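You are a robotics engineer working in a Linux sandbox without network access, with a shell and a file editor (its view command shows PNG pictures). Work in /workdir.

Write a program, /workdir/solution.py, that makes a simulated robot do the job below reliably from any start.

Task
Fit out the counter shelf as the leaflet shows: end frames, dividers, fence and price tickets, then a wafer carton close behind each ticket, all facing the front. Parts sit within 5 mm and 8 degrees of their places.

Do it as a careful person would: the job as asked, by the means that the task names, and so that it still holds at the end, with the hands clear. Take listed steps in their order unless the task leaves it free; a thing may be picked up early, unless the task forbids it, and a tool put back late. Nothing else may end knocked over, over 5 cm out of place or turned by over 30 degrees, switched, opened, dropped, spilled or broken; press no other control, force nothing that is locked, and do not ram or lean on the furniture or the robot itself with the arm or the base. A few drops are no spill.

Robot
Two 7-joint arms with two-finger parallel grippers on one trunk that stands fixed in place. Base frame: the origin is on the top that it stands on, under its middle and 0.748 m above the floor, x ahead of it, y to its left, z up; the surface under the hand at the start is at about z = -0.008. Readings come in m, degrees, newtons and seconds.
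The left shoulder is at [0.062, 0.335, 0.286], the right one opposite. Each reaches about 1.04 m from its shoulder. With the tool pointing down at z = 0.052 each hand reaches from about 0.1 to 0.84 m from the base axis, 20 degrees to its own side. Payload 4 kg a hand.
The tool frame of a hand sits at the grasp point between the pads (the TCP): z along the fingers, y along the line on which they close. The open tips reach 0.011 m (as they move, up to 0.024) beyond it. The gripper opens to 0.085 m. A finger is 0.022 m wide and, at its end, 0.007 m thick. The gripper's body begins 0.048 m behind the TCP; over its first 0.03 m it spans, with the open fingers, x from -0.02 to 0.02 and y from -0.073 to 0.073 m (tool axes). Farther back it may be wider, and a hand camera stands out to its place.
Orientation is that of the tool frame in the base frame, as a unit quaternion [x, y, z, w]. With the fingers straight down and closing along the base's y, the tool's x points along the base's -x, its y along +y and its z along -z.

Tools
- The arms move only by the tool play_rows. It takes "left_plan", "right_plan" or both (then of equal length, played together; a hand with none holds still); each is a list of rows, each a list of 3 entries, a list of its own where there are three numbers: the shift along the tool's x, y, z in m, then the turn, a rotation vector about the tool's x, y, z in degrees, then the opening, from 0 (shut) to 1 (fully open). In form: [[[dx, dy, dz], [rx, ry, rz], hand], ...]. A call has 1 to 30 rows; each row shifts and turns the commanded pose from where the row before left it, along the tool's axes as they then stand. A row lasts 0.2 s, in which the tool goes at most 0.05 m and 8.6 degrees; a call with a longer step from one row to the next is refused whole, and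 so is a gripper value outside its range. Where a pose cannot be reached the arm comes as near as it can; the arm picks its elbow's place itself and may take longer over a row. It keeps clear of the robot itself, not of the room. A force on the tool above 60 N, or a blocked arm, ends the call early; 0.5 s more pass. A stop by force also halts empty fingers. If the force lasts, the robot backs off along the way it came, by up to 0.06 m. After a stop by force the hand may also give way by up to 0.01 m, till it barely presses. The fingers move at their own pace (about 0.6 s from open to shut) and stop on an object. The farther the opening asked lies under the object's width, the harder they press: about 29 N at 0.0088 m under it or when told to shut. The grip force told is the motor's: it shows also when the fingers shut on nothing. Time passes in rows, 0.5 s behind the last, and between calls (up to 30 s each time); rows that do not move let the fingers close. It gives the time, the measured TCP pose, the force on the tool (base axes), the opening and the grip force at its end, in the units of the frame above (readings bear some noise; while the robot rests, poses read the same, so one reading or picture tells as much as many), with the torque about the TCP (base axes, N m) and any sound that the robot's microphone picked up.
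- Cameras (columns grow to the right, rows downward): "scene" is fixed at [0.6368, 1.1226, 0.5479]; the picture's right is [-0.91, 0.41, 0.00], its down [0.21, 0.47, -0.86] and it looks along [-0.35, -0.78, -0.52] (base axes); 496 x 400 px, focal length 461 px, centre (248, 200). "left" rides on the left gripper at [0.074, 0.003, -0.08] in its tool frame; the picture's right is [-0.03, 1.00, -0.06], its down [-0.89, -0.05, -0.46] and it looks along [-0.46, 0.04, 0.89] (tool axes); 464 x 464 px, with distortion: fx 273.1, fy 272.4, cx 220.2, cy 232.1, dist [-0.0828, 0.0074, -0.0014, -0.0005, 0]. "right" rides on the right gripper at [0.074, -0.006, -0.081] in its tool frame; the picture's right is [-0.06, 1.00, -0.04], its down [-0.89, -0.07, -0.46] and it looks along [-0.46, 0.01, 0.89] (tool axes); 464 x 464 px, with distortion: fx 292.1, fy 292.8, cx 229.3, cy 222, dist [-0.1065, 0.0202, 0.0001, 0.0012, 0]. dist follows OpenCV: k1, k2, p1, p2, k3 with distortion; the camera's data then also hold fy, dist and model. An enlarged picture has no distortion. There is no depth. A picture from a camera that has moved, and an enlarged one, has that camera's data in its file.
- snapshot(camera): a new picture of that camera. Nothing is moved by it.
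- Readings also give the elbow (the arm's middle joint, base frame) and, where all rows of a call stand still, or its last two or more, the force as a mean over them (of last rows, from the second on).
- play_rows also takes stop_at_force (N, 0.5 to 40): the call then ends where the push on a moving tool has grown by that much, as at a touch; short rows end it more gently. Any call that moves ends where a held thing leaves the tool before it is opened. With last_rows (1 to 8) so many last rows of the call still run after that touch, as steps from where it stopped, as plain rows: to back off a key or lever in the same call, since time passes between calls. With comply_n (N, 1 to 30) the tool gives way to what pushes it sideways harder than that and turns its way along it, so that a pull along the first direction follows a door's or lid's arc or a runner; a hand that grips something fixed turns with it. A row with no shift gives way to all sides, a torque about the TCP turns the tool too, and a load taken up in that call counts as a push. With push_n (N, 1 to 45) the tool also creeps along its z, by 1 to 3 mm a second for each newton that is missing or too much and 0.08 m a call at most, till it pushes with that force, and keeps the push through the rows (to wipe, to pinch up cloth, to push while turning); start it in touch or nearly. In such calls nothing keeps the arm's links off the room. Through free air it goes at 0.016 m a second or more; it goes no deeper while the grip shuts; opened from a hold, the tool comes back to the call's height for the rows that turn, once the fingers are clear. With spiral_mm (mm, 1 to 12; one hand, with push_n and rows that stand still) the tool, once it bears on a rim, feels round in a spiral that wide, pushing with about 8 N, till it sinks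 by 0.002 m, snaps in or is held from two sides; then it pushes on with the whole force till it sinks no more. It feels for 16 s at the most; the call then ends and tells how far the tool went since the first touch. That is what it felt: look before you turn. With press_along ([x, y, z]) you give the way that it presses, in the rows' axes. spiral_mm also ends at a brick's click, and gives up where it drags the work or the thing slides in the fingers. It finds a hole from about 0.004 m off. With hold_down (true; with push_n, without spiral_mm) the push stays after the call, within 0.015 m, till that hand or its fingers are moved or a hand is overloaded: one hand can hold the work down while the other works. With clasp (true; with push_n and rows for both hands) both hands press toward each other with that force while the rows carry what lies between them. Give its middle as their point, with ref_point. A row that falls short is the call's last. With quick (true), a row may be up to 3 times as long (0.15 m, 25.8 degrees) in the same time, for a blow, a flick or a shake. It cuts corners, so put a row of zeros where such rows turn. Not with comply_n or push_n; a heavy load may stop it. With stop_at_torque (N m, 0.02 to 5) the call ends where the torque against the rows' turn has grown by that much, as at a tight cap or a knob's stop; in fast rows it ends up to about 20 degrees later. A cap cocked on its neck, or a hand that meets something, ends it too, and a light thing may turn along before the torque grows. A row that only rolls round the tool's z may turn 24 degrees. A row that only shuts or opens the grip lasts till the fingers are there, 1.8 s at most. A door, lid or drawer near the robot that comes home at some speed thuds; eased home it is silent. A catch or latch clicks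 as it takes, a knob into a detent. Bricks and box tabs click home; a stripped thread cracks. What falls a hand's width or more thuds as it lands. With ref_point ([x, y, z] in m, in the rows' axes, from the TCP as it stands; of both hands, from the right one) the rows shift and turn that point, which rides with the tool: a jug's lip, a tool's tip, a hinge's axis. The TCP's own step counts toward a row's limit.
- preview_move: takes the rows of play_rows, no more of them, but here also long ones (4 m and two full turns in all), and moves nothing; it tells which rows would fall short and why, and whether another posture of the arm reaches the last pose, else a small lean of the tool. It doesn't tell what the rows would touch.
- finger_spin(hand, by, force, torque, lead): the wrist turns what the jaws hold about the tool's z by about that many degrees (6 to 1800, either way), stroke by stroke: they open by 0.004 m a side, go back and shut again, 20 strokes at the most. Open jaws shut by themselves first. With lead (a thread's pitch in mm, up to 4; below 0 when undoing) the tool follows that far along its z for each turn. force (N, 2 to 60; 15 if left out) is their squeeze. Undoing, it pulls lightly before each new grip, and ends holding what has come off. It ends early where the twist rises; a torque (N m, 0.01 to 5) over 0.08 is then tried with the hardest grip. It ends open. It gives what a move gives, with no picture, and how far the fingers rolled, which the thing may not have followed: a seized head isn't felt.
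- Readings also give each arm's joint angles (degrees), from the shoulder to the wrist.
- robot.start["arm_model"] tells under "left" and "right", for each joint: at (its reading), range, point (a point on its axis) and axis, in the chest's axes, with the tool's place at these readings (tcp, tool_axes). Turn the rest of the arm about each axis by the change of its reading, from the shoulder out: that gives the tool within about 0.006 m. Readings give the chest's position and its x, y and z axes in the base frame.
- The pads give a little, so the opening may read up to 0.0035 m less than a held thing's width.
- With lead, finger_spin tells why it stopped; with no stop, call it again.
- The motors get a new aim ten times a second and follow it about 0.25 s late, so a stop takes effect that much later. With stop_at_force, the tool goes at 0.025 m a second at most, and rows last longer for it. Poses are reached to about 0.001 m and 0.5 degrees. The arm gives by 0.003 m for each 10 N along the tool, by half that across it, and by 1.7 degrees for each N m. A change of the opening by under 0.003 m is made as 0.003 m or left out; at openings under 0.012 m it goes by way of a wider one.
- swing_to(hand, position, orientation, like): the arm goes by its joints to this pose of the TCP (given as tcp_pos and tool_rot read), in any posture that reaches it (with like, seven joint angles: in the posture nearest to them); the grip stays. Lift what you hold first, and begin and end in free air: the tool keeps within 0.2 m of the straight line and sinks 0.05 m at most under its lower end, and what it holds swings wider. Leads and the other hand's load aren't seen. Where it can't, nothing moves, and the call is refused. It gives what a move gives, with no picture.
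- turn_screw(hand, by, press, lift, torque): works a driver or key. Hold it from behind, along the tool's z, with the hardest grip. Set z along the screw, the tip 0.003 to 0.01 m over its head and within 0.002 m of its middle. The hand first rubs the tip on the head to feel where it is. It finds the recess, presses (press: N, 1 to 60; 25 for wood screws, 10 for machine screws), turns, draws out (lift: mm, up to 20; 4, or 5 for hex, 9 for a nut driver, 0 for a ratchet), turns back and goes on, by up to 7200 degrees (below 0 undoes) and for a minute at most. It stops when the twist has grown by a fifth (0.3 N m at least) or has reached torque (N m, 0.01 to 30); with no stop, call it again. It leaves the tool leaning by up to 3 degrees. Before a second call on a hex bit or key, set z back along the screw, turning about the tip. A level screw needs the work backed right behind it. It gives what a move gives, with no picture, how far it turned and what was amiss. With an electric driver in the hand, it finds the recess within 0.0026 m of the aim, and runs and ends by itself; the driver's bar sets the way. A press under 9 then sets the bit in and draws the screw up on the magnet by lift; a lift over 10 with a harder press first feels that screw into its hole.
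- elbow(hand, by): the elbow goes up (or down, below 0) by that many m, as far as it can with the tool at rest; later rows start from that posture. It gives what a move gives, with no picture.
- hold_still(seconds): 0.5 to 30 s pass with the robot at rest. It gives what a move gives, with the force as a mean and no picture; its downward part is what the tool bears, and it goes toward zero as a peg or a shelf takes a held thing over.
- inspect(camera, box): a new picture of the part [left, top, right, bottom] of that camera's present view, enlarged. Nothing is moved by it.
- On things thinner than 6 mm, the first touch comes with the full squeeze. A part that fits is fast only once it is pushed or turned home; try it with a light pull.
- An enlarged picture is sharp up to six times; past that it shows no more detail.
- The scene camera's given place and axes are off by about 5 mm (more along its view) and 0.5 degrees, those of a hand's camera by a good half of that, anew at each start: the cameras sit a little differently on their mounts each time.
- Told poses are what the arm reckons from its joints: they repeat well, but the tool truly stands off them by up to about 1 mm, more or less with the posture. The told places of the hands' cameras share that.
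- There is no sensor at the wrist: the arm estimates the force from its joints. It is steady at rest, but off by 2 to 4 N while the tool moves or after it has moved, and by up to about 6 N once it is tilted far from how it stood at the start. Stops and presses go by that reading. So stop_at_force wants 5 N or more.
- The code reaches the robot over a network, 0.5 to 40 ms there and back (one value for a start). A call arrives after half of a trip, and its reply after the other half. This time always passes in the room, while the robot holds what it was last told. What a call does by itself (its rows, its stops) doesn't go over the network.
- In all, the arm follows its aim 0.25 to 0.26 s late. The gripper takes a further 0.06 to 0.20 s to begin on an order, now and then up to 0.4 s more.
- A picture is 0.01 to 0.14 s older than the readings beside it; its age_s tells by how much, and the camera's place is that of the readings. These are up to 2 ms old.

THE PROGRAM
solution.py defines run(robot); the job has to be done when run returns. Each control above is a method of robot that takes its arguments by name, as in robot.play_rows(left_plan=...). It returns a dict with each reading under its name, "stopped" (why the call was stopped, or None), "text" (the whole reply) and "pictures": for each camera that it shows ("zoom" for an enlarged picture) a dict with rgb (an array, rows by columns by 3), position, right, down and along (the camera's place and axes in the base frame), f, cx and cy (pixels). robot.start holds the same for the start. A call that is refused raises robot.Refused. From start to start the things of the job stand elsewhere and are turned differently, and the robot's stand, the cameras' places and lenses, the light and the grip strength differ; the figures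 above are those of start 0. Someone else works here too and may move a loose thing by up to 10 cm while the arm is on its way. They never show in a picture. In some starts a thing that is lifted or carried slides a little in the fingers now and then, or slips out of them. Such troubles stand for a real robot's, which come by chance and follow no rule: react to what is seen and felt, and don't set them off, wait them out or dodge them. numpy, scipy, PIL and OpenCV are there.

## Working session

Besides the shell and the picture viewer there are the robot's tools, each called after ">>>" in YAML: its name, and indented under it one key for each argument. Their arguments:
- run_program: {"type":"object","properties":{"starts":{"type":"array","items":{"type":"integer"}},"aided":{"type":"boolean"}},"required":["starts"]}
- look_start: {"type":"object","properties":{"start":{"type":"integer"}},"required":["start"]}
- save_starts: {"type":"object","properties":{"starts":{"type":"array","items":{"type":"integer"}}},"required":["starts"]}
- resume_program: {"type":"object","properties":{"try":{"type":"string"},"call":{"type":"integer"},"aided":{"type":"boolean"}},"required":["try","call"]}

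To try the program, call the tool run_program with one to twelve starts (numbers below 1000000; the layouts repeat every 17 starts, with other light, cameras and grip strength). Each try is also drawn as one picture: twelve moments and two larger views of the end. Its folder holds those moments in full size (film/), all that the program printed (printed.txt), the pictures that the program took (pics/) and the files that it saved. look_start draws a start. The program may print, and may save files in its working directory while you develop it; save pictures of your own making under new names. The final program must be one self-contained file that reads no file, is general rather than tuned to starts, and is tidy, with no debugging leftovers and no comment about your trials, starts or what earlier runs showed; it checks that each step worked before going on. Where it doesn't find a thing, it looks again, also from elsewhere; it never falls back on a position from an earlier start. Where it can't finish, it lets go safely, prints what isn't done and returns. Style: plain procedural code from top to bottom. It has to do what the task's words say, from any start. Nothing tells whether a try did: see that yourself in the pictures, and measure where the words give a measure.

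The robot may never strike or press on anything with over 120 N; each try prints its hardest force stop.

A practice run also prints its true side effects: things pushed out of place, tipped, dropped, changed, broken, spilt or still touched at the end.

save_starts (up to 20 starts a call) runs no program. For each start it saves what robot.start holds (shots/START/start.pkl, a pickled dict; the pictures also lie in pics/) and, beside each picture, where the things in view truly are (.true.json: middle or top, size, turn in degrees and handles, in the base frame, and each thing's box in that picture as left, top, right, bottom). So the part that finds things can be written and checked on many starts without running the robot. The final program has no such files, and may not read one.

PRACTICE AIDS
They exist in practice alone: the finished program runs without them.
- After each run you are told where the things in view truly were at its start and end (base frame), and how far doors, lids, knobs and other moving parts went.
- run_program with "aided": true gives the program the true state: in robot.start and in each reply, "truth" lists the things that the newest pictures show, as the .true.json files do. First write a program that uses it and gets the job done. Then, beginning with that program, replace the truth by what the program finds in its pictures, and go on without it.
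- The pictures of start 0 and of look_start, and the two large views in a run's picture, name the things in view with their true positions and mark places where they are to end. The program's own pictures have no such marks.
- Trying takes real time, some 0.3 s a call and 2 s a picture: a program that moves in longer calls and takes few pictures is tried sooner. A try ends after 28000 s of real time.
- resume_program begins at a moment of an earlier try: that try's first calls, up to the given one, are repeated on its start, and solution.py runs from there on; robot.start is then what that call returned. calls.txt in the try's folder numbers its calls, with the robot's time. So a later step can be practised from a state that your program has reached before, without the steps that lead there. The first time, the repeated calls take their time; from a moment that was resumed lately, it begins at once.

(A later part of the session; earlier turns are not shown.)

>>> run_program:
  starts: [202,208,209,210,211,212,213,214,215,216]
  aided: true

```text
start 202: the program ran to its end; ended at 1067 s after 760 calls; force stops 0; side effects: none; picture: runs/028_start202/film.png
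truly, at the start (base frame, m): counter shelf middle [0.314, 0.343, 0.074], turned -133.0 degrees; wire fence middle [0.61, 0.575, 0.03], turned -54.0 degrees; tall end frame middle [0.602, 0.416, 0.052], turned -144.0 degrees; tall end frame middle [0.567, 0.464, 0.052], turned -144.0 degrees; low wire divider middle [0.529, 0.515, 0.032], turned -144.0 degrees; low wire divider middle [0.493, 0.564, 0.032], turned -144.0 degrees; low wire divider middle [0.457, 0.613, 0.032], turned -144.0 degrees; raspberry wafer carton middle [0.206, 0.11, 0.064], turned 50.0 degrees; yellow price ticket middle [0.046, 0.124, 0.026], turned 50.0 degrees; honey wafer carton middle [0.155, 0.152, 0.064], turned 50.0 degrees; green price ticket middle [0.105, 0.194, 0.026], turned -130.0 degrees; pandan wafer carton middle [0.148, 0.039, 0.064], turned 50.0 degrees; purple price ticket middle [0.07, 0.223, 0.026], turned -130.0 degrees; taro wafer carton middle [0.097, 0.081, 0.064], turned 50.0 degrees; counter shelf leaflet middle [0.551, 0.045, 0.129], turned -138.0 degrees; drilled block middle [0.549, 0.531, 0.005], turned -144.0 degrees
truly, at the end (base frame, m): counter shelf middle [0.314, 0.343, 0.074], turned -133.0 degrees; wire fence middle [0.271, 0.383, 0.056], turned 47.0 degrees; tall end frame middle [0.436, 0.448, 0.078], turned 137.0 degrees; tall end frame middle [0.218, 0.212, 0.078], turned 137.0 degrees; low wire divider middle [0.327, 0.33, 0.058], turned 137.0 degrees; low wire divider middle [0.38, 0.388, 0.058], turned 137.0 degrees; low wire divider middle [0.273, 0.272, 0.058], turned 137.0 degrees; red price ticket middle [0.331, 0.489, 0.03], turned -133.0 degrees; raspberry wafer carton middle [0.374, 0.45, 0.09], turned -132.0 degrees; yellow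 price ticket middle [0.276, 0.43, 0.03], turned -133.0 degrees; honey wafer carton middle [0.319, 0.391, 0.09], turned -133.0 degrees; green price ticket middle [0.223, 0.372, 0.03], turned -133.0 degrees; pandan wafer carton middle [0.265, 0.335, 0.09], turned -133.0 degrees; purple price ticket middle [0.169, 0.314, 0.03], turned -133.0 degrees; taro wafer carton middle [0.212, 0.275, 0.09], turned -132.0 degrees; counter shelf leaflet middle [0.551, 0.045, 0.129], turned -138.0 degrees
The shelf is fitted out.

start 208: the program ran to its end; ended at 1032 s after 693 calls; force stops 0; side effects: none; picture: runs/028_start208/film.png
truly, at the start (base frame, m): counter shelf middle [0.397, 0.38, 0.072], turned -153.0 degrees; wire fence middle [0.661, 0.638, 0.029], turned -62.0 degrees; tall end frame middle [0.632, 0.485, 0.05], turned -152.0 degrees; tall end frame middle [0.604, 0.537, 0.05], turned -152.0 degrees; low wire divider middle [0.574, 0.593, 0.03], turned -152.0 degrees; low wire divider middle [0.546, 0.645, 0.03], turned -152.0 degrees; low wire divider middle [0.518, 0.697, 0.03], turned -152.0 degrees; red price ticket middle [0.072, 0.228, 0.024], turned 42.0 degrees; raspberry wafer carton middle [0.144, 0.147, 0.061], turned 42.0 degrees; yellow price ticket middle [0.102, 0.195, 0.024], turned 42.0 degrees; honey wafer carton middle [0.254, 0.158, 0.061], turned 42.0 degrees; green price ticket middle [0.139, 0.287, 0.024], turned 42.0 degrees; pandan wafer carton middle [0.187, 0.099, 0.061], turned 42.0 degrees; purple price ticket middle [0.168, 0.254, 0.024], turned 42.0 degrees; taro wafer carton middle [0.211, 0.206, 0.061], turned 40.0 degrees; counter shelf leaflet middle [0.592, 0.098, 0.128], turned -133.0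 degrees
truly, at the end (base frame, m): counter shelf middle [0.397, 0.38, 0.072], turned -153.0 degrees; wire fence middle [0.372, 0.43, 0.054], turned 27.0 degrees; tall end frame middle [0.267, 0.295, 0.075], turned 117.0 degrees; tall end frame middle [0.545, 0.435, 0.075], turned -63.0 degrees; low wire divider middle [0.336, 0.33, 0.056], turned 117.0 degrees; low wire divider middle [0.473, 0.399, 0.056], turned 117.0 degrees; low wire divider middle [0.405, 0.364, 0.056], turned 117.0 degrees; red price ticket middle [0.462, 0.508, 0.028], turned -153.0 degrees; raspberry wafer carton middle [0.487, 0.457, 0.087], turned -154.0 degrees; yellow price ticket middle [0.393, 0.473, 0.028], turned -153.0 degrees; honey wafer carton middle [0.418, 0.424, 0.087], turned -153.0 degrees; green price ticket middle [0.324, 0.439, 0.028], turned -153.0 degrees; pandan wafer carton middle [0.35, 0.388, 0.087], turned -153.0 degrees; purple price ticket middle [0.255, 0.404, 0.028], turned -153.0 degrees; taro wafer carton middle [0.281, 0.352, 0.087], turned -154.0 degrees
The shelf is fitted out.

start 209: the program ran to its end; ended at 1058 s after 728 calls; force stops 0; side effects: none; picture: runs/028_start209/film.png
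truly, at the start (base frame, m): counter shelf middle [0.372, 0.354, 0.076], turned -131.0 degrees; wire fence middle [0.601, 0.67, 0.03], turned -30.0 degrees; tall end frame middle [0.661, 0.514, 0.053], turned -120.0 degrees; tall end frame middle [0.605, 0.546, 0.053], turned -120.0 degrees; low wire divider middle [0.547, 0.58, 0.032], turned -120.0 degrees; low wire divider middle [0.492, 0.612, 0.032], turned -120.0 degrees; low wire divider middle [0.436, 0.644, 0.032], turned -120.0 degrees; red price ticket middle [0.076, 0.159, 0.025], turned 48.0 degrees; raspberry wafer carton middle [0.243, 0.139, 0.065], turned 48.0 degrees; yellow price ticket middle [0.04, 0.19, 0.025], turned -131.0 degrees; honey wafer carton middle [0.18, 0.067, 0.065], turned 49.0 degrees; green price ticket middle [0.139, 0.231, 0.025], turned -131.0 degrees; pandan wafer carton middle [0.191, 0.185, 0.065], turned 49.0 degrees; purple price ticket middle [0.103, 0.262, 0.025], turned -131.0 degrees; taro wafer carton middle [0.128, 0.113, 0.065], turned 49.0 degrees; drilled block middle [0.561, 0.602, 0.004], turned -120.0 degrees
truly, at the end (base frame, m): counter shelf middle [0.372, 0.354, 0.076], turned -131.0 degrees; wire fence middle [0.328, 0.394, 0.058], turned 48.0 degrees; tall end frame middle [0.499, 0.469, 0.081], turned 139.0 degrees; tall end frame middle [0.279, 0.219, 0.081], turned 139.0 degrees; low wire divider middle [0.443, 0.405, 0.059], turned -41.0 degrees; low wire divider middle [0.387, 0.341, 0.059], turned -41.0 degrees; low wire divider middle [0.332, 0.28, 0.059], turned 139.0 degrees; red price ticket middle [0.386, 0.507, 0.029], turned -131.0 degrees; raspberry wafer carton middle [0.434, 0.468, 0.093], turned -131.0 degrees; yellow price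 ticket middle [0.332, 0.446, 0.029], turned -131.0 degrees; honey wafer carton middle [0.378, 0.405, 0.093], turned -132.0 degrees; green price ticket middle [0.276, 0.383, 0.029], turned -131.0 degrees; pandan wafer carton middle [0.324, 0.343, 0.093], turned -132.0 degrees; purple price ticket middle [0.221, 0.321, 0.029], turned -131.0 degrees; taro wafer carton middle [0.268, 0.281, 0.093], turned -132.0 degrees
The shelf is fitted out.

start 210: the program ran to its end; ended at 1023 s after 701 calls; force stops 0; side effects: none; picture: runs/028_start210/film.png
truly, at the start (base frame, m): counter shelf middle [0.359, 0.369, 0.072], turned -136.0 degrees; wire fence middle [0.639, 0.643, 0.027], turned -43.0 degrees; tall end frame middle [0.661, 0.482, 0.049], turned -133.0 degrees; tall end frame middle [0.616, 0.524, 0.049], turned -133.0 degrees; low wire divider middle [0.568, 0.569, 0.028], turned -133.0 degrees; low wire divider middle [0.523, 0.611, 0.028], turned -133.0 degrees; low wire divider middle [0.477, 0.653, 0.028], turned -133.0 degrees; red price ticket middle [0.049, 0.201, 0.022], turned 46.0 degrees; raspberry wafer carton middle [0.13, 0.122, 0.061], turned 45.0 degrees; yellow price ticket middle [0.147, 0.236, 0.022], turned 46.0 degrees; honey wafer carton middle [0.243, 0.142, 0.061], turned -134.0 degrees; green price ticket middle [0.113, 0.268, 0.022], turned 46.0 degrees; pandan wafer carton middle [0.179, 0.075, 0.061], turned 46.0 degrees; purple price ticket middle [0.082, 0.169, 0.022], turned 46.0 degrees; taro wafer carton middle [0.195, 0.189, 0.061], turned 46.0 degrees; drilled block middle [0.586, 0.587, 0.001], turned -133.0 degrees
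truly, at the end (base frame, m): counter shelf middle [0.359, 0.369, 0.072], turned -136.0 degrees; wire fence middle [0.32, 0.41, 0.053], turned 44.0 degrees; tall end frame middle [0.259, 0.246, 0.076], turned 134.0 degrees; tall end frame middle [0.488, 0.468, 0.076], turned 134.0 degrees; low wire divider middle [0.43, 0.412, 0.055], turned 134.0 degrees; low wire divider middle [0.314, 0.299, 0.055], turned 134.0 degrees; low wire divider middle [0.371, 0.355, 0.055], turned 134.0 degrees; red price ticket middle [0.385, 0.518, 0.026], turned -136.0 degrees; raspberry wafer carton middle [0.424, 0.475, 0.088], turned -136.0 degrees; yellow price ticket middle [0.326, 0.461, 0.026], turned -136.0 degrees; honey wafer carton middle [0.368, 0.419, 0.088], turned -136.0 degrees; green price ticket middle [0.269, 0.405, 0.026], turned -136.0 degrees; pandan wafer carton middle [0.31, 0.362, 0.088], turned -136.0 degrees; purple price ticket middle [0.211, 0.349, 0.026], turned -136.0 degrees; taro wafer carton middle [0.253, 0.306, 0.088], turned -136.0 degrees
The shelf is fitted out.

start 211: the program ran to its end; ended at 1077 s after 725 calls; force stops 0; side effects: none; picture: runs/028_start211/film.png
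truly, at the start (base frame, m): counter shelf middle [0.383, 0.273, 0.071], turned -133.0 degrees; wire fence middle [0.631, 0.541, 0.028], turned -34.0 degrees; tall end frame middle [0.677, 0.392, 0.05], turned -124.0 degrees; tall end frame middle [0.627, 0.425, 0.05], turned -124.0 degrees; low wire divider middle [0.575, 0.46, 0.03], turned -124.0 degrees; low wire divider middle [0.526, 0.493, 0.03], turned -124.0 degrees; low wire divider middle [0.477, 0.527, 0.03], turned -124.0 degrees; red price ticket middle [0.067, 0.23, 0.024], turned 43.0 degrees; raspberry wafer carton middle [0.076, 0.089, 0.061], turned 43.0 degrees; yellow price ticket middle [0.032, 0.136, 0.024], turned 43.0 degrees; honey wafer carton middle [0.141, 0.15, 0.061], turned 43.0 degrees; pandan wafer carton middle [0.12, 0.042, 0.061], turned 43.0 degrees; purple price ticket middle [0.097, 0.197, 0.024], turned 43.0 degrees; taro wafer carton middle [0.185, 0.103, 0.061], turned -135.0 degrees; counter shelf leaflet middle [0.567, 0.005, 0.128], turned -156.0 degrees; drilled block middle [0.59, 0.48, 0.004], turned -124.0 degrees
truly, at the end (base frame, m): counter shelf middle [0.383, 0.273, 0.071], turned -133.0 degrees; wire fence middle [0.342, 0.312, 0.054], turned 47.0 degrees; tall end frame middle [0.288, 0.147, 0.075], turned 137.0 degrees; tall end frame middle [0.502, 0.373, 0.075], turned 136.0 degrees; low wire divider middle [0.396, 0.261, 0.055], turned 137.0 degrees; low wire divider middle [0.449, 0.317, 0.055], turned 137.0 degrees; low wire divider middle [0.343, 0.205, 0.055], turned 136.0 degrees; red price ticket middle [0.401, 0.416, 0.028], turned -133.0 degrees; raspberry wafer carton middle [0.443, 0.376, 0.087], turned -133.0 degrees; yellow price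 ticket middle [0.347, 0.36, 0.028], turned -133.0 degrees; honey wafer carton middle [0.39, 0.322, 0.087], turned -134.0 degrees; green price ticket middle [0.293, 0.303, 0.028], turned -134.0 degrees; pandan wafer carton middle [0.337, 0.265, 0.087], turned -134.0 degrees; purple price ticket middle [0.242, 0.247, 0.028], turned -133.0 degrees; taro wafer carton middle [0.283, 0.208, 0.087], turned -134.0 degrees; counter shelf leaflet middle [0.567, 0.005, 0.128], turned -156.0 degrees
The shelf is fitted out.

start 212: the program ran to its end; ended at 1008 s after 685 calls; force stops 0; side effects: none; picture: runs/028_start212/film.png
truly, at the start (base frame, m): counter shelf middle [0.366, 0.354, 0.071], turned -138.0 degrees; wire fence middle [0.672, 0.557, 0.028], turned -53.0 degrees; tall end frame middle [0.666, 0.401, 0.049], turned -143.0 degrees; tall end frame middle [0.63, 0.448, 0.049], turned -143.0 degrees; low wire divider middle [0.593, 0.496, 0.029], turned -143.0 degrees; low wire divider middle [0.558, 0.542, 0.029], turned -143.0 degrees; low wire divider middle [0.522, 0.59, 0.029], turned -143.0 degrees; red price ticket middle [0.162, 0.231, 0.023], turned 41.0 degrees; raspberry wafer carton middle [0.138, 0.125, 0.06], turned 41.0 degrees; yellow price ticket middle [0.133, 0.265, 0.023], turned 41.0 degrees; honey wafer carton middle [0.18, 0.077, 0.06], turned -139.0 degrees; green price ticket middle [0.095, 0.173, 0.023], turned 41.0 degrees; pandan wafer carton middle [0.204, 0.183, 0.06], turned -139.0 degrees; purple price ticket middle [0.066, 0.206, 0.023], turned 41.0 degrees; taro wafer carton middle [0.246, 0.135, 0.06], turned 41.0 degrees; drilled block middle [0.612, 0.512, 0.004], turned -143.0 degrees
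truly, at the end (base frame, m): counter shelf middle [0.366, 0.354, 0.071], turned -138.0 degrees; wire fence middle [0.329, 0.395, 0.054], turned 42.0 degrees; tall end frame middle [0.493, 0.444, 0.075], turned 132.0 degrees; tall end frame middle [0.262, 0.236, 0.075], turned 132.0 degrees; low wire divider middle [0.379, 0.342, 0.055], turned 132.0 degrees; low wire divider middle [0.321, 0.289, 0.055], turned 132.0 degrees; low wire divider middle [0.435, 0.392, 0.055], turned 132.0 degrees; red price ticket middle [0.395, 0.494, 0.027], turned -138.0 degrees; raspberry wafer carton middle [0.434, 0.451, 0.086], turned -138.0 degrees; yellow price ticket middle [0.337, 0.442, 0.027], turned -138.0 degrees; honey wafer carton middle [0.376, 0.401, 0.086], turned -138.0 degrees; green price ticket middle [0.281, 0.392, 0.027], turned -138.0 degrees; pandan wafer carton middle [0.319, 0.35, 0.086], turned -139.0 degrees; purple price ticket middle [0.224, 0.34, 0.027], turned -138.0 degrees; taro wafer carton middle [0.261, 0.296, 0.086], turned -138.0 degrees
The shelf is fitted out.

start 213: the program ran to its end; ended at 865 s after 562 calls; force stops 0; side effects: none; picture: runs/028_start213/film.png
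truly, at the start (base frame, m): counter shelf middle [0.368, 0.366, 0.07], turned -142.0 degrees; wire fence middle [0.635, 0.636, 0.028], turned -43.0 degrees; tall end frame middle [0.658, 0.483, 0.049], turned -133.0 degrees; tall end frame middle [0.615, 0.523, 0.049], turned -133.0 degrees; low wire divider middle [0.569, 0.565, 0.029], turned -133.0 degrees; low wire divider middle [0.526, 0.605, 0.029], turned -133.0 degrees; low wire divider middle [0.482, 0.645, 0.029], turned -133.0 degrees; red price ticket middle [0.118, 0.268, 0.023], turned 46.0 degrees; raspberry wafer carton middle [0.179, 0.084, 0.06], turned 46.0 degrees; yellow price ticket middle [0.088, 0.174, 0.023], turned -134.0 degrees; honey wafer carton middle [0.241, 0.147, 0.06], turned 46.0 degrees; green price ticket middle [0.15, 0.237, 0.023], turned 46.0 degrees; pandan wafer carton middle [0.133, 0.129, 0.06], turned 46.0 degrees; purple price ticket middle [0.056, 0.205, 0.023], turned 46.0 degrees; taro wafer carton middle [0.195, 0.192, 0.06], turned 46.0 degrees; drilled block middle [0.586, 0.583, 0.004], turned -133.0 degrees
truly, at the end (base frame, m): counter shelf middle [0.368, 0.366, 0.07], turned -142.0 degrees; wire fence middle [0.635, 0.636, 0.028], turned -43.0 degrees; tall end frame middle [0.5, 0.445, 0.074], turned 128.0 degrees; tall end frame middle [0.258, 0.258, 0.074], turned 128.0 degrees; low wire divider middle [0.318, 0.305, 0.055], turned 128.0 degrees; low wire divider middle [0.335, 0.47, 0.017], turned -142.0 degrees; low wire divider middle [0.379, 0.352, 0.055], turned 128.0 degrees; red price ticket middle [0.118, 0.268, 0.023], turned 46.0 degrees; raspberry wafer carton middle [0.179, 0.084, 0.06], turned 46.0 degrees; yellow price ticket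 middle [0.088, 0.174, 0.023], turned -134.0 degrees; honey wafer carton middle [0.241, 0.147, 0.06], turned 46.0 degrees; green price ticket middle [0.15, 0.237, 0.023], turned 46.0 degrees; pandan wafer carton middle [0.133, 0.129, 0.06], turned 46.0 degrees; purple price ticket middle [0.056, 0.205, 0.023], turned 46.0 degrees; taro wafer carton middle [0.195, 0.192, 0.06], turned 46.0 degrees; delivery insert middle [0.154, 0.171, 0.005], turned -134.0 degrees
The divider: the left hand did not arrive (stopped in row 8 (left hand): the held thing left the tool; the commanded pose is now the measured one).
The divider slipped out of the fingers.
The divider: the right hand did not arrive (stopped in row 8 (right hand): the arm was blocked (upper arm on something outside); the commanded pose is now the measured one).
The divider: the right hand did not arrive (stopped in row 2 (right hand): the arm was blocked (upper arm on something outside); the commanded pose is now the measured one).
The divider: the right hand did not arrive (stopped in row 2 (right hand): the arm was blocked (upper arm on something outside); the commanded pose is now the measured one).
The divider: the right hand did not arrive (stopped in row 2 (right hand): the arm was blocked (upper arm on something outside); the commanded pose is now the measured one).
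The divider: the right hand did not arrive (stopped in row 3 (right hand): the arm was blocked (upper arm on something outside); the commanded pose is now the measured one).
The divider: the right hand did not arrive (stopped in row 3 (right hand): the arm was blocked; the commanded pose is now the measured one).
The divider: the right hand did not arrive (stopped in row 11 (right hand): the arm was blocked (upper arm on something outside); the commanded pose is now the measured one).
The divider: no hand could get at it.
The divider: no hand could get at it.
The divider: no hand could get at it.
solution.py:2059: RuntimeWarning: invalid value encountered in arccos
  return 'TRUE %s yaw %d tilt %d/%d'%((1000*carry(inverse(m),t['centre'])).round(1),wrapped(t['yaw']-yaw_of(pose)),t['tilt'],np.degrees(np.arccos(min(1,pose[2,2]))).round())
(part,P))
                                                                                                                                        ~~~~^^^^^^^^
  File "solution.py", line 2059, in _err
    return 'TRUE %s yaw %d tilt %d/%d'%((1000*carry(inverse(m),t['centre'])).round(1),wrapped(t['yaw']-yaw_of(pose)),t['tilt'],np.degrees(np.arccos(min(1,pose[2,2]))).round())
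           ~~~~~~~~~~~~~~~~~~~~~~~~~~~^~~~~~~~~~~~~~~~~~~~~~~~~~~~~~~~~~~~~~~~~~~~~~~~~~~~~~~~~~~~~~~~~~~~~~~~~~~~~~~~~~~~~~~~~~~~~~~~~~~~~~~~~~~~~~~~~~~~~~~~~~~~~~~~~~~~~~~~~
ValueError: cannot convert float NaN to integer

start 214: the program ran to its end; ended at 1158 s after 795 calls; force stops 0; side effects: none; picture: runs/028_start214/film.png
truly, at the start (base frame, m): counter shelf middle [0.369, 0.299, 0.066], turned -132.0 degrees; wire fence middle [0.604, 0.561, 0.023], turned -42.0 degrees; tall end frame middle [0.63, 0.409, 0.044], turned -132.0 degrees; tall end frame middle [0.586, 0.448, 0.044], turned -132.0 degrees; low wire divider middle [0.539, 0.489, 0.025], turned -132.0 degrees; low wire divider middle [0.495, 0.528, 0.025], turned -132.0 degrees; low wire divider middle [0.451, 0.567, 0.025], turned -132.0 degrees; raspberry wafer carton middle [0.134, 0.065, 0.055], turned 39.0 degrees; yellow price ticket middle [0.124, 0.22, 0.019], turned -141.0 degrees; honey wafer carton middle [0.203, 0.12, 0.055], turned 39.0 degrees; green price ticket middle [0.096, 0.254, 0.019], turned -142.0 degrees; pandan wafer carton middle [0.095, 0.115, 0.055], turned -141.0 degrees; purple price ticket middle [0.055, 0.165, 0.019], turned -141.0 degrees; taro wafer carton middle [0.163, 0.17, 0.055], turned -141.0 degrees; counter shelf leaflet middle [0.51, 0.004, 0.123], turned -153.0 degrees; drilled block middle [0.556, 0.507, -0.001], turned -132.0 degrees
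truly, at the end (base frame, m): counter shelf middle [0.369, 0.299, 0.066], turned -132.0 degrees; wire fence middle [0.329, 0.335, 0.049], turned 48.0 degrees; tall end frame middle [0.487, 0.404, 0.07], turned 138.0 degrees; tall end frame middle [0.282, 0.175, 0.07], turned 138.0 degrees; low wire divider middle [0.434, 0.345, 0.05], turned 138.0 degrees; low wire divider middle [0.382, 0.288, 0.05], turned 138.0 degrees; low wire divider middle [0.331, 0.231, 0.05], turned 138.0 degrees; red price ticket middle [0.383, 0.442, 0.023], turned -131.0 degrees; raspberry wafer carton middle [0.426, 0.404, 0.081], turned -132.0 degrees; yellow price ticket middle [0.332, 0.384, 0.023], turned -132.0 degrees; honey wafer carton middle [0.373, 0.346, 0.081], turned -132.0 degrees; green price ticket middle [0.282, 0.327, 0.023], turned -132.0 degrees; pandan wafer carton middle [0.323, 0.289, 0.081], turned -132.0 degrees; purple price ticket middle [0.229, 0.269, 0.023], turned -132.0 degrees; taro wafer carton middle [0.272, 0.234, 0.081], turned -131.0 degrees; counter shelf leaflet middle [0.51, 0.004, 0.123], turned -153.0 degrees
The purple ticket: the right hand did not arrive (stopped in row 8 (right hand): the held thing left the tool; the commanded pose is now the measured one).
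The purple ticket slipped out of the fingers.
The shelf is fitted out.

start 215: the program ran to its end; ended at 1073 s after 727 calls; force stops 0; side effects: none; picture: runs/028_start215/film.png
truly, at the start (base frame, m): counter shelf middle [0.313, 0.338, 0.066], turned -123.0 degrees; wire fence middle [0.503, 0.63, 0.026], turned -36.0 degrees; tall end frame middle [0.542, 0.488, 0.046], turned -126.0 degrees; tall end frame middle [0.496, 0.521, 0.046], turned -126.0 degrees; low wire divider middle [0.448, 0.555, 0.027], turned -126.0 degrees; low wire divider middle [0.402, 0.588, 0.027], turned -126.0 degrees; low wire divider middle [0.357, 0.621, 0.027], turned -126.0 degrees; red price ticket middle [0.065, 0.206, 0.021], turned 52.0 degrees; raspberry wafer carton middle [0.194, 0.105, 0.056], turned 52.0 degrees; yellow price ticket middle [0.098, 0.18, 0.021], turned 52.0 degrees; honey wafer carton middle [0.142, 0.039, 0.056], turned 52.0 degrees; green price ticket middle [0.013, 0.14, 0.021], turned -128.0 degrees; pandan wafer carton middle [0.146, 0.143, 0.056], turned 52.0 degrees; purple price ticket middle [0.046, 0.114, 0.021], turned 52.0 degrees; taro wafer carton middle [0.094, 0.076, 0.056], turned 52.0 degrees; counter shelf leaflet middle [0.518, 0.051, 0.127], turned -114.0 degrees
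truly, at the end (base frame, m): counter shelf middle [0.313, 0.338, 0.066], turned -123.0 degrees; wire fence middle [0.27, 0.366, 0.05], turned 57.0 degrees; tall end frame middle [0.407, 0.453, 0.07], turned 147.0 degrees; tall end frame middle [0.247, 0.204, 0.07], turned 147.0 degrees; low wire divider middle [0.327, 0.329, 0.051], turned 147.0 degrees; low wire divider middle [0.288, 0.268, 0.051], turned 147.0 degrees; low wire divider middle [0.367, 0.391, 0.051], turned 147.0 degrees; red price ticket middle [0.305, 0.474, 0.025], turned -123.0 degrees; raspberry wafer carton middle [0.35, 0.445, 0.081], turned -123.0 degrees; yellow price ticket middle [0.265, 0.413, 0.025], turned -123.0 degrees; honey wafer carton middle [0.31, 0.383, 0.081], turned -123.0 degrees; green price ticket middle [0.226, 0.351, 0.025], turned -123.0 degrees; pandan wafer carton middle [0.272, 0.322, 0.081], turned -123.0 degrees; purple price ticket middle [0.186, 0.289, 0.025], turned -123.0 degrees; taro wafer carton middle [0.231, 0.26, 0.081], turned -123.0 degrees; counter shelf leaflet middle [0.518, 0.051, 0.127], turned -114.0 degrees
The shelf is fitted out.

start 216: the program ran to its end; ended at 1908 s after 1148 calls; force stops 1, the hardest at 112 N; side effects: wj fence on the floor; wj wafers yellow broken; picture: runs/028_start216/film.png
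truly, at the start (base frame, m): counter shelf middle [0.374, 0.317, 0.063], turned -144.0 degrees; wire fence middle [0.66, 0.546, 0.022], turned -53.0 degrees; tall end frame middle [0.655, 0.397, 0.042], turned -143.0 degrees; tall end frame middle [0.621, 0.443, 0.042], turned -143.0 degrees; low wire divider middle [0.584, 0.491, 0.023], turned -143.0 degrees; low wire divider middle [0.55, 0.536, 0.023], turned -143.0 degrees; low wire divider middle [0.516, 0.582, 0.023], turned -143.0 degrees; red price ticket middle [0.064, 0.161, 0.017], turned 38.0 degrees; raspberry wafer carton middle [0.14, 0.064, 0.053], turned 38.0 degrees; yellow price ticket middle [0.131, 0.214, 0.017], turned -142.0 degrees; honey wafer carton middle [0.169, 0.166, 0.053], turned 38.0 degrees; green price ticket middle [0.105, 0.247, 0.017], turned 38.0 degrees; pandan wafer carton middle [0.102, 0.113, 0.053], turned -142.0 degrees; purple price ticket middle [0.038, 0.194, 0.017], turned -142.0 degrees; taro wafer carton middle [0.207, 0.117, 0.053], turned -142.0 degrees; counter shelf leaflet middle [0.631, 0.053, 0.123], turned -154.0 degrees
truly, at the end (base frame, m): counter shelf middle [0.374, 0.317, 0.063], turned -144.0 degrees; wire fence middle [0.065, 0.927, -0.748], turned 83.0 degrees; tall end frame middle [0.262, 0.215, 0.067], turned 126.0 degrees; tall end frame middle [0.506, 0.391, 0.067], turned 126.0 degrees; low wire divider middle [0.384, 0.303, 0.048], turned 126.0 degrees; low wire divider middle [0.443, 0.345, 0.048], turned 126.0 degrees; low wire divider middle [0.325, 0.26, 0.048], turned 126.0 degrees; red price ticket middle [0.415, 0.447, 0.021], turned -144.0 degrees; raspberry wafer carton middle [0.141, 0.064, 0.053], turned 38.0 degrees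; yellow price ticket middle [0.356, 0.404, 0.021], turned -144.0 degrees; honey wafer carton middle [0.306, 0.215, 0.074], turned 16.0 degrees; green price ticket middle [0.296, 0.36, 0.021], turned -144.0 degrees; pandan wafer carton middle [0.481, 0.346, 0.078], turned 36.0 degrees; purple price ticket middle [0.236, 0.318, 0.021], turned -144.0 degrees; taro wafer carton middle [0.208, 0.117, 0.053], turned -142.0 degrees; drilled block middle [0.261, 0.471, -0.001], turned -56.0 degrees
The fence: the left hand was stopped (stopped in row 8 (left hand): the held thing left the tool; the commanded pose is now the measured one).
The fence slipped out of the fingers.
The fence: the left hand did not arrive (stopped in row 1 (left hand): the held thing left the tool; the commanded pose is now the measured one).
The fence: it has swung round in the fingers.
The fence: the left hand did not arrive (stopped in row 1 (left hand): the force on the tool passed its limit at 112 N (the readings are from after the stop); the commanded pose is now the measured one).
The fence slipped out of the fingers.
The fence: it was not found.
The fence: it was not found.
The fence: it was not found.
ange(0, 360, 72)], 0.36)
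  File "solution.py", line 1409, in look_from
    views.append(look_at(hand, points, direction, distance, part=part))
                 ~~~~~~~^^^^^^^^^^^^^^^^^^^^^^^^^^^^^^^^^^^^^^^^^^^^^^
  File "solution.py", line 1081, in look_at
    move(hand, *way)
    ~~~~^^^^^^^^^^^^
  File "solution.py", line 881, in move
    why = play(hand, poses, step)
  File "solution.py", line 2039, in play
    if world['readings']['time']>_LIMIT: raise RuntimeError('dev time limit')
                                         ^^^^^^^^^^^^^^^^^^^^^^^^^^^^^^^^^^^^
RuntimeError: dev time limit
```

```bash
cd /workdir; ls; ls src; wc -l src/*; cp -r src /tmp/src_bak7; ls -d runs/* 2>/dev/null | tail -12; cat tmp/sm.sh; cat tmp/lg.sh; cat tmp/mv.sh; cat tmp/ed.py
```

```text
geo0.py
lib0.py
mont.py
off.py
pics
runs
shots
solution.py
src
start0
tmp
dev.py
old
p1_base.py
p2_shapes.py
p3_vision.py
p4_motion.py
p5_grasps.py
p6_survey.py
p7_job.py
x1.py
x10.py
x11.py
x12.py
x2.py
x3.py
x4.py
x5.py
x6.py
x7.py
x8.py
x9.py
    111 src/dev.py
      0 src/old
    143 src/p1_base.py
    196 src/p2_shapes.py
    435 src/p3_vision.py
    315 src/p4_motion.py
    227 src/p5_grasps.py
    231 src/p6_survey.py
    457 src/p7_job.py
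     35 src/x1.py
     12 src/x10.py
     14 src/x11.py
     13 src/x12.py
     55 src/x2.py
     67 src/x3.py
     82 src/x4.py
     11 src/x5.py
     19 src/x6.py
     28 src/x7.py
     28 src/x8.py
     44 src/x9.py
   2523 total
runs/027_start207
runs/027_start208
runs/028_start202
runs/028_start208
runs/028_start209
runs/028_start210
runs/028_start211
runs/028_start212
runs/028_start213
runs/028_start214
runs/028_start215
runs/028_start216
#!/bin/bash
# compact story of a run
for r in /workdir/runs/$1*; do echo "== $(basename $r)"; grep -vE "  fit |drift|closed in|stop .* (seat|take|let_go) short.*(changed by as|was asked)|surveyed \[\]" $r/log.txt | awk -v a=${2:-0} -v b=${3:-99999} '{t=substr($0,2)+0; if (t>=a && t<=b) print}' | sed -E -e 's/^\[ *([0-9]+)\.[0-9] v([0-9]+)\] */\1v\2 /' -e 's/ +/ /g' -e 's/stopped in row [0-9]+ \([a-z ]*\): //' -e 's/; the comm.*//' -e 's/PRINT The [a-z ]*: /!/' -e 's/PRINT The [a-z ]* slipped.*/!SLIP/' -e 's/end frame/E/; s/divider/D/; s/ ticket/T/; s/ carton/C/; s/left/L/; s/right/R/' -e 's/^[0-9v]+ took (.) \[ ?([^]]*)\] depth ([0-9.]*) w [0-9.]*\/([0-9.]*) .*/(\1 \2 d\3 w\4)/' -e 's/\. / /g; s/\.\]/]/g; s/\[ /[/g' -e 's/ short .* F [^]]*\]//' | cut -c1-90 | tr '\n' ';' ; echo; done
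#!/bin/bash
# usage: lg.sh run from to
awk -v a=${2:-0} -v b=${3:-99999} '{t=substr($0,2); t=t+0; if (t>=a && t<=b) print}' /workdir/runs/$1/log.txt | sed -e 's/stopped in row.*changed by as.*//' -e 's/  */ /g' -e 's/\[ /[/g' -e 's/ \]/]/g' -e 's/measure_grasp/mg/' -e 's/array//' | cut -c1-170
#!/bin/bash
awk -v a=$2 -v b=$3 '{t=substr($0,2)+0; if (t>=a && t<=b) print}' /workdir/runs/$1/moves.txt | sed -e 's/\[\[.*\], \[/[/' -e 's/miss.*model [^w]*w/w/' -e 's/stopped in row//' -e 's/None \[\]//' -e 's/, / /g' -e 's/(left hand)//; s/(right hand)//' | cut -c1-130
import re,glob
def _f(n): return glob.glob(f'/workdir/src/p{n}_*.py')[0] if isinstance(n,int) else n
def rep(n,a,b,count=1):
    s=open(_f(n)).read(); assert a in s,('missing',n,a[:60]); assert count!=1 or s.count(a)==1,('many',n,a[:60]); open(_f(n),'w').write(s.replace(a,b))
def fun(n,name,new):
    s=open(_f(n)).read(); m=re.search(r'^(@.*\n)?def '+name+r'\(.*?(?=^\n\n(?:def |@|# --)|\Z)'.replace('.*?','[\\s\\S]*?'),s,re.M); assert m,name
    new=new.strip('\n')
    open(_f(n),'w').write(s[:m.start()]+new+'\n'+s[m.end():] if new else s[:m.start()-2]+s[m.end():])wc: src/old: Is a directory
```

```bash
cd /workdir; cat src/dev.py; cat src/p1_base.py
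```

```text
# ---- development wrapper
import pickle as _pk, time as _tm, traceback as _tb, copy as _cp, sys as _sys, builtins as _bi
np.set_printoptions(precision=4,suppress=True,linewidth=170)
_n=[0]; _truth={}; _LIMIT=1900
class _Proxy:
    def __init__(s,r): s._r=r; s.start=r.start; s.Refused=r.Refused
    def __getattr__(s,k):
        f=getattr(s._r,k)
        def g(**a):
            out=f(**a)
            if k in('snapshot','inspect') and out.get('truth'):
                t=out['truth']; _truth['things']=t['things'] if isinstance(t,dict) else t
            if k=='swing_to':
                with open('moves.txt','a') as fh: _bi.print('[%5.1f] SWING'%out['time'],a['hand'],world['readings'][a['hand']+'_joint angles'],out[a['hand']+'_joint angles'],out['stopped'],file=fh)
                if out['stopped']: log('   SWING stop',out['stopped'][:80])
            if k=='elbow': log('   ELBOW',a['hand'],world['readings'][a['hand']+'_elbow'],out[a['hand']+'_elbow'],(1000*np.subtract(out[a['hand']+'_tcp_pos'],world['readings'][a['hand']+'_tcp_pos'])).round(1),out['stopped'])
            return out
        return g
_look=look
def look(hand,points=None):
    v=_look(hand,points); _n[0]+=1
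    w={k:x for k,x in world.items() if k not in('robot','lens','readings','memo')}
    w['readings']={k:x for k,x in world['readings'].items() if k not in('pictures','truth')}
    if 'lens' in world: w['lens']={h:dict(l,maps={},rgb=np.zeros((464,1,1),np.uint8)) for h,l in world['lens'].items()}
    _pk.dump((dict(v,maps={},truth=_truth.get('things')),w),open('v%03d.pk'%_n[0],'wb')); v['n']=_n[0]
    return v
def log(*a):
    with open('log.txt','a') as f: _bi.print('[%5.1f v%d]'%(world['readings']['time'],_n[0]),*a,file=f)
def print(*a):
    log('PRINT',*a); _bi.print(*a)
_play=play
def play(hand,poses,step=0.035,**o):
    if world['readings']['time']>_LIMIT: raise RuntimeError('dev time limit')
    why=_play(hand,poses,step,**o); r=world['readings']
    if not poses: return why
    with open('moves.txt','a') as f:
        arm=posture(hand,tool_pose(hand))
        _bi.print('[%5.1f v%d]'%(r['time'],_n[0]),hand[0],[hand_numbers(p).round(3).tolist() for p in poses],'miss',((inverse(poses[-1])@tool_pose(hand))[:3,3]*1000).round(1),'q',r[hand+'_joint angles'],'model',arm and (round(arm[1]),round(1000*length(arm[0]-r[hand+'_elbow']))),'w',r[hand+'_grip_width'],r[hand+'_grip_force'],'F',r[hand+'_contact_force'],why and why[:90],[l for l in r['text'].split('\n') if 'heard' in l],file=f)
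    heard=[l for l in r['text'].split('\n') if 'heard' in l]
    if why or heard: log('   stop',hand,_sys._getframe(2).f_code.co_name,'short',(1000*(poses[-1]-tool_pose(hand))[:3,3]).round(1),'F',r[hand+'_contact_force'],why and why[:70],*heard)
    return why
def in_reach(hand,poses):
    rows=rows_for(hand,steps_through(hand,poses,step=0.3,swing=50))
    try: t=world["robot"].preview_move(**{hand+"_plan":rows})["text"]
    except world["robot"].Refused as e: t='fall short REFUSED '+str(e)
    if 'fall short' in t:
        with open('refused.txt','a') as f: _bi.print(_n[0],hand,len(rows),[hand_numbers(p).round(3).tolist() for p in [tool_pose(hand)]+list(poses)],t[:260].replace('\n',' '),file=f)
    return 'fall short' not in t
def _err(part,pose):
    m=middle_of(part['kind'],pose); c=[t for t in _truth.get('things',[]) if part['kind'] in t['name']]
    if not c: return ''
    t=min(c,key=lambda t:length(t['centre']-m[:3,3]))
    return 'TRUE %s yaw %d tilt %d/%d'%((1000*carry(inverse(m),t['centre'])).round(1),wrapped(t['yaw']-yaw_of(pose)),t['tilt'],np.degrees(np.arccos(min(1,pose[2,2]))).round())
_polish=polish
def polish(part,pose,views,*a,**k):
    P,m,s=_polish(part,pose,views,*a,**k); fr=_sys._getframe(1); who=fr.f_code.co_name
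    if who in('fit_standing','fit_lying'): who='f'+who[4]+':'+fr.f_back.f_code.co_name
    if who not in('detect','fs:survey'):
        d=inverse(middle_of(part['kind'],pose))@middle_of(part['kind'],P)
        log('   fit',who,name_of(part) if 'review' in who else '','m %.2f s %.2f'%(m,s),(1000*d[:3,3]).round(1),rotation_vector(d).round(1),_err(part,P))
    return P,m,s
_drift=shelf_drift
def shelf_drift(views):
    d=_drift(views); log('   drift',[len(find_rims(v,0.005)[0]) for v in views],None if d is None else ((1000*d[:2,3]).round(1),round(float(yaw_of(d)),2))); return d
def _wrap(name):
    f=globals()[name]
    def g(part,*a):
        log(name,name_of(part),part['hand'] or '',*[(1000*carry(inverse(world['shelf']),p[:3,3])).round() for p in a]); f(part,*a)
        if name=='take': h=part['hand']; log('   took',h,hand_numbers(tool_pose(h))[3:].round(),'depth',part['grip']['depth'],'w %.4f/%.4f'%(grip_width(h),part['grip']['width']),world['readings'][h+'_grip_force'])
    globals()[name]=g
for _k in('take','set_down','hand_over','examine','search_for','lay_aside','drag'): _wrap(_k)
_sl=slide_insert
def slide_insert(d):
    log('slide',d); _sl(d); log('   slid',round(world['insert drawn out'],4))
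_gone=shelf_is_gone
def shelf_is_gone(views):
    g=_gone(views)
    if g: log('   SHELF GONE',len(views))
    return g
_sv=survey
def survey(s):
    log('survey',s); _sv(s); log('   surveyed',[name_of(p) for p in world['parts'] if p['supply']==s and (p['lost'] or p['doubtful'])])
_co=close_gently
def close_gently(hand,width):
    t=world['readings']['time']; _co(hand,width)
    log('   closed in %.1f s, under %.1f, read %.1f, F %.1f'%(world['readings']['time']-t,1000*(width-world['opening'][hand]),1000*(width-grip_width(hand)),grip_force(hand)))
_lower=lower
def lower(part,poses,slack):
    ok=_lower(part,poses,slack); d=inverse(poses[-1])@pose_of(part)
    if not ok: log('   rim',(1000*d[:3,3]).round(1),rotation_vector(d).round(1))
    return ok
_DROPS={}; _travel=travel
def travel(hand,goal,onward=()):
    part=held_by(hand); i=next((i for i,p in enumerate(world['parts']) if p is part),None)
    if _DROPS.get(i) and _sys._getframe(1).f_code.co_name=='present':
        f=_DROPS[i].pop(0); way=f is not None and way_to(hand,goal,onward)
        if way:
            steps=steps_through(hand,way,0.035); steps=steps+[steps[-1]]*2; k=min(int(f*(len(steps)-2)),27); rows=rows_for(hand,steps[:k+3])
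            for r in rows[k:]: r[2]=(part['grip']['width']+0.004)/FULL_OPENING
            read(world['robot'].play_rows(**{hand+'_plan':rows})); log('INJECT drop at row',k,'of',len(steps),(1000*carry(inverse(world['shelf']),pose_of(part)[:3,3])).round())
            play(hand,[tool_pose(hand)]*2); raise Trouble('dropped')
    _travel(hand,goal,onward)
_run=run
def run(robot):
    import os; _bi.print(os.getcwd(),file=open('cwd.txt','w'))
    try: _run(_Proxy(robot))
    except Exception: log(_tb.format_exc()); _bi.print(_tb.format_exc()[-600:])
    _Proxy(robot).snapshot(camera='scene'); _pk.dump(_truth.get('things'),open('endtruth.pk','wb'))
    log('END'); _pk.dump({k:world[k] for k in('shelf','scale','parts')},open('end.pk','wb'))
"""Fit out the counter shelf in the leaflet's order: end frames, dividers, tickets, fence, cartons.

Lengths are in metres and angles in degrees. A pose is a 4 x 4 matrix in the base frame. The frame
of a part has its origin under the middle of its foot, x along it, -y to its front and z up.
"""
import contextlib
import functools
import itertools

import cv2
import numpy as np
from scipy.ndimage import gaussian_filter1d, map_coordinates, maximum_filter, maximum_filter1d
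from scipy.optimize import least_squares
from scipy.spatial import cKDTree
from scipy.spatial.transform import Rotation

# The kit at its nominal size; the true size is measured on the shelf. The shelf's origin lies on
# the counter under its middle front socket.
STEPS = ("end frame", "divider", "ticket", "fence", "carton")
COLOURS = ("red", "yellow", "green", "purple")  # left to right, as on the leaflet
LANES = (-0.117, -0.039, 0.039, 0.117)
RAILS = (-0.156, -0.078, 0.0, 0.078, 0.156)
SOCKETS = np.array([(x, y, 0.05) for y in (0.0, 0.1) for x in RAILS]
                   + [(-0.148, -0.024, 0.05), (0.148, -0.024, 0.05)])
RIM_INNER, RIM_OUTER = 0.0044, 0.0068
SIZE = {"end frame": (0.104, 0.004, 0.102), "divider": (0.104, 0.004, 0.062),
        "fence": (0.3, 0.004, 0.059), "ticket": (0.06, 0.003, 0.05), "carton": (0.06, 0.03, 0.125)}
BARS = {"end frame": (0.026, 0.0555, 0.085), "divider": (0.026, 0.045), "fence": (0.026, 0.042)}
SUPPLY_FLOOR, SUPPLY_TOP = 0.004, 0.019
CARTON_ROWS_APART, WEB_WIDTH = 0.065, 0.028  # in the delivery insert
# How busy and how light the print on a front (-1) or a back (1) is at each tenth of the height.
PRINTS = {("ticket", -1): ((0.3, 0.6, 0.9, 1.0, 1.0, 0.5, 0.3, 0.7, 0.5), (0.5, 0.3, -0.3, -0.4, 0.0, 0.7, -0.7, 0.6, -0.4)),
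          ("ticket", 1): ((0.0,) * 9, (0.0,) * 9),
          ("carton", -1): ((0.3, 0.2, 0.2, 0.3, 0.3, 0.4, 0.8, 0.8, 0.3), (-0.3, -0.6, 0.3, 0.5, -0.9, 0.2, 1.0, -0.8, -0.2)),
          ("carton", 1): ((0.4, 0.8, 0.9, 0.9, 0.5, 0.1, 0.3, 0.3, 0.1), (-0.5, -0.2, 0.2, 0.8, 0.1, -0.9, 0.3, 0.6, -0.3))}

# The robot.
HANDS = ("left", "right")
OTHER = {"left": "right", "right": "left"}
SHOULDER = {"left": np.array([0.06, 0.33, 0.286]), "right": np.array([0.06, -0.33, 0.286])}
POLE = (0, 0, 0.1), (-0.136, 0, 0.647)
UPPER_ARM, FOREARM, WRIST_BEHIND_TCP = 0.4208, 0.3143, 0.3095
FULL_OPENING, PINCH_DEPTH = 0.085, 0.006
PARKING = {"left": (0.22, 0.6, 0.34, 50), "right": (0.3, -0.1, 0.37, 45)}
PARKED_JOINTS = {"left": [-39, 0, 20, 101, 0, 80, 10], "right": [44, 3, 0, 92, 0, 85, 1]}

# What a detour is worth when grasps are weighed against each other.
EXTRA_CARRY, HAND_OVER = 4, 16

UP = np.array([0.0, 0.0, 1.0])
world = {}
chance = np.random.default_rng(0)


class Trouble(Exception):
    """A step did not work out."""


# ---------------------------------------------------------------- geometry

def shift(x=0.0, y=0.0, z=0.0):
    pose = np.eye(4)
    pose[:3, 3] = x, y, z
    return pose


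def turn(axis, degrees):
    i, j = {"x": (1, 2), "y": (2, 0), "z": (0, 1)}[axis]
    c, s = np.cos(np.radians(degrees)), np.sin(np.radians(degrees))
    pose = np.eye(4)
    pose[i, i], pose[i, j], pose[j, i], pose[j, j] = c, -s, s, c
    return pose


def nudge(six):
    """The pose made of a shift and a rotation vector (in radians)."""
    pose = shift(*six[:3])
    pose[:3, :3] = cv2.Rodrigues(np.array(six[3:6], float))[0]
    return pose


def about(pivot, change):
    """A change given in the pivot's frame, as it acts in the frame that the pivot is given in."""
    return pivot @ change @ inverse(pivot)


def inverse(pose):
    return np.linalg.inv(pose)


def carry(pose, points):
    return np.asarray(points, float) @ pose[:3, :3].T + pose[:3, 3]


def rotation_vector(pose):
    return np.degrees(Rotation.from_matrix(pose[:3, :3]).as_rotvec())


def angle_between(a, b):
    return length(rotation_vector(inverse(a) @ b))


def yaw_of(pose):
    return np.degrees(np.arctan2(pose[1, 0], pose[0, 0]))


def wrapped(degrees):
    return (degrees + 180) % 360 - 180


def length(vectors):
    return np.linalg.norm(vectors, axis=-1)


def unit(vectors):
    return vectors / np.maximum(length(vectors), 1e-12)[..., None]


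def scaled(x=0.0, y=0.0, z=0.0):
    """A shift given in the kit's nominal measures."""
    return shift(*world["scale"] * np.array([x, y, z]))


def size_of(kind):
    return world["scale"] * np.array(SIZE[kind])


def corners(size, floor=0.0):
    """The corners of a box that stands on its frame's origin, from the height floor up."""
    return np.array([(x * size[0], y * size[1], z)
                     for z in (floor, size[2]) for x in (-0.5, 0.5) for y in (-0.5, 0.5)])


def hand_pose(x, y, z, heading, tilt=0.0, lean=0.0):
    """Fingers down, the camera's side toward heading; tilt leans the wrist to that side."""
    return shift(x, y, z) @ turn("z", heading) @ turn("x", 180 + lean) @ turn("y", -tilt)


def hand_numbers(pose):
    """The arguments of hand_pose that give this pose."""
    heading = np.arctan2(pose[0, 1], -pose[1, 1])
    tilt = np.arctan2(-pose[2, 0], -pose[2, 2])
    return np.r_[pose[:3, 3], np.degrees([heading, tilt, np.arcsin(-pose[2, 1])])]
```

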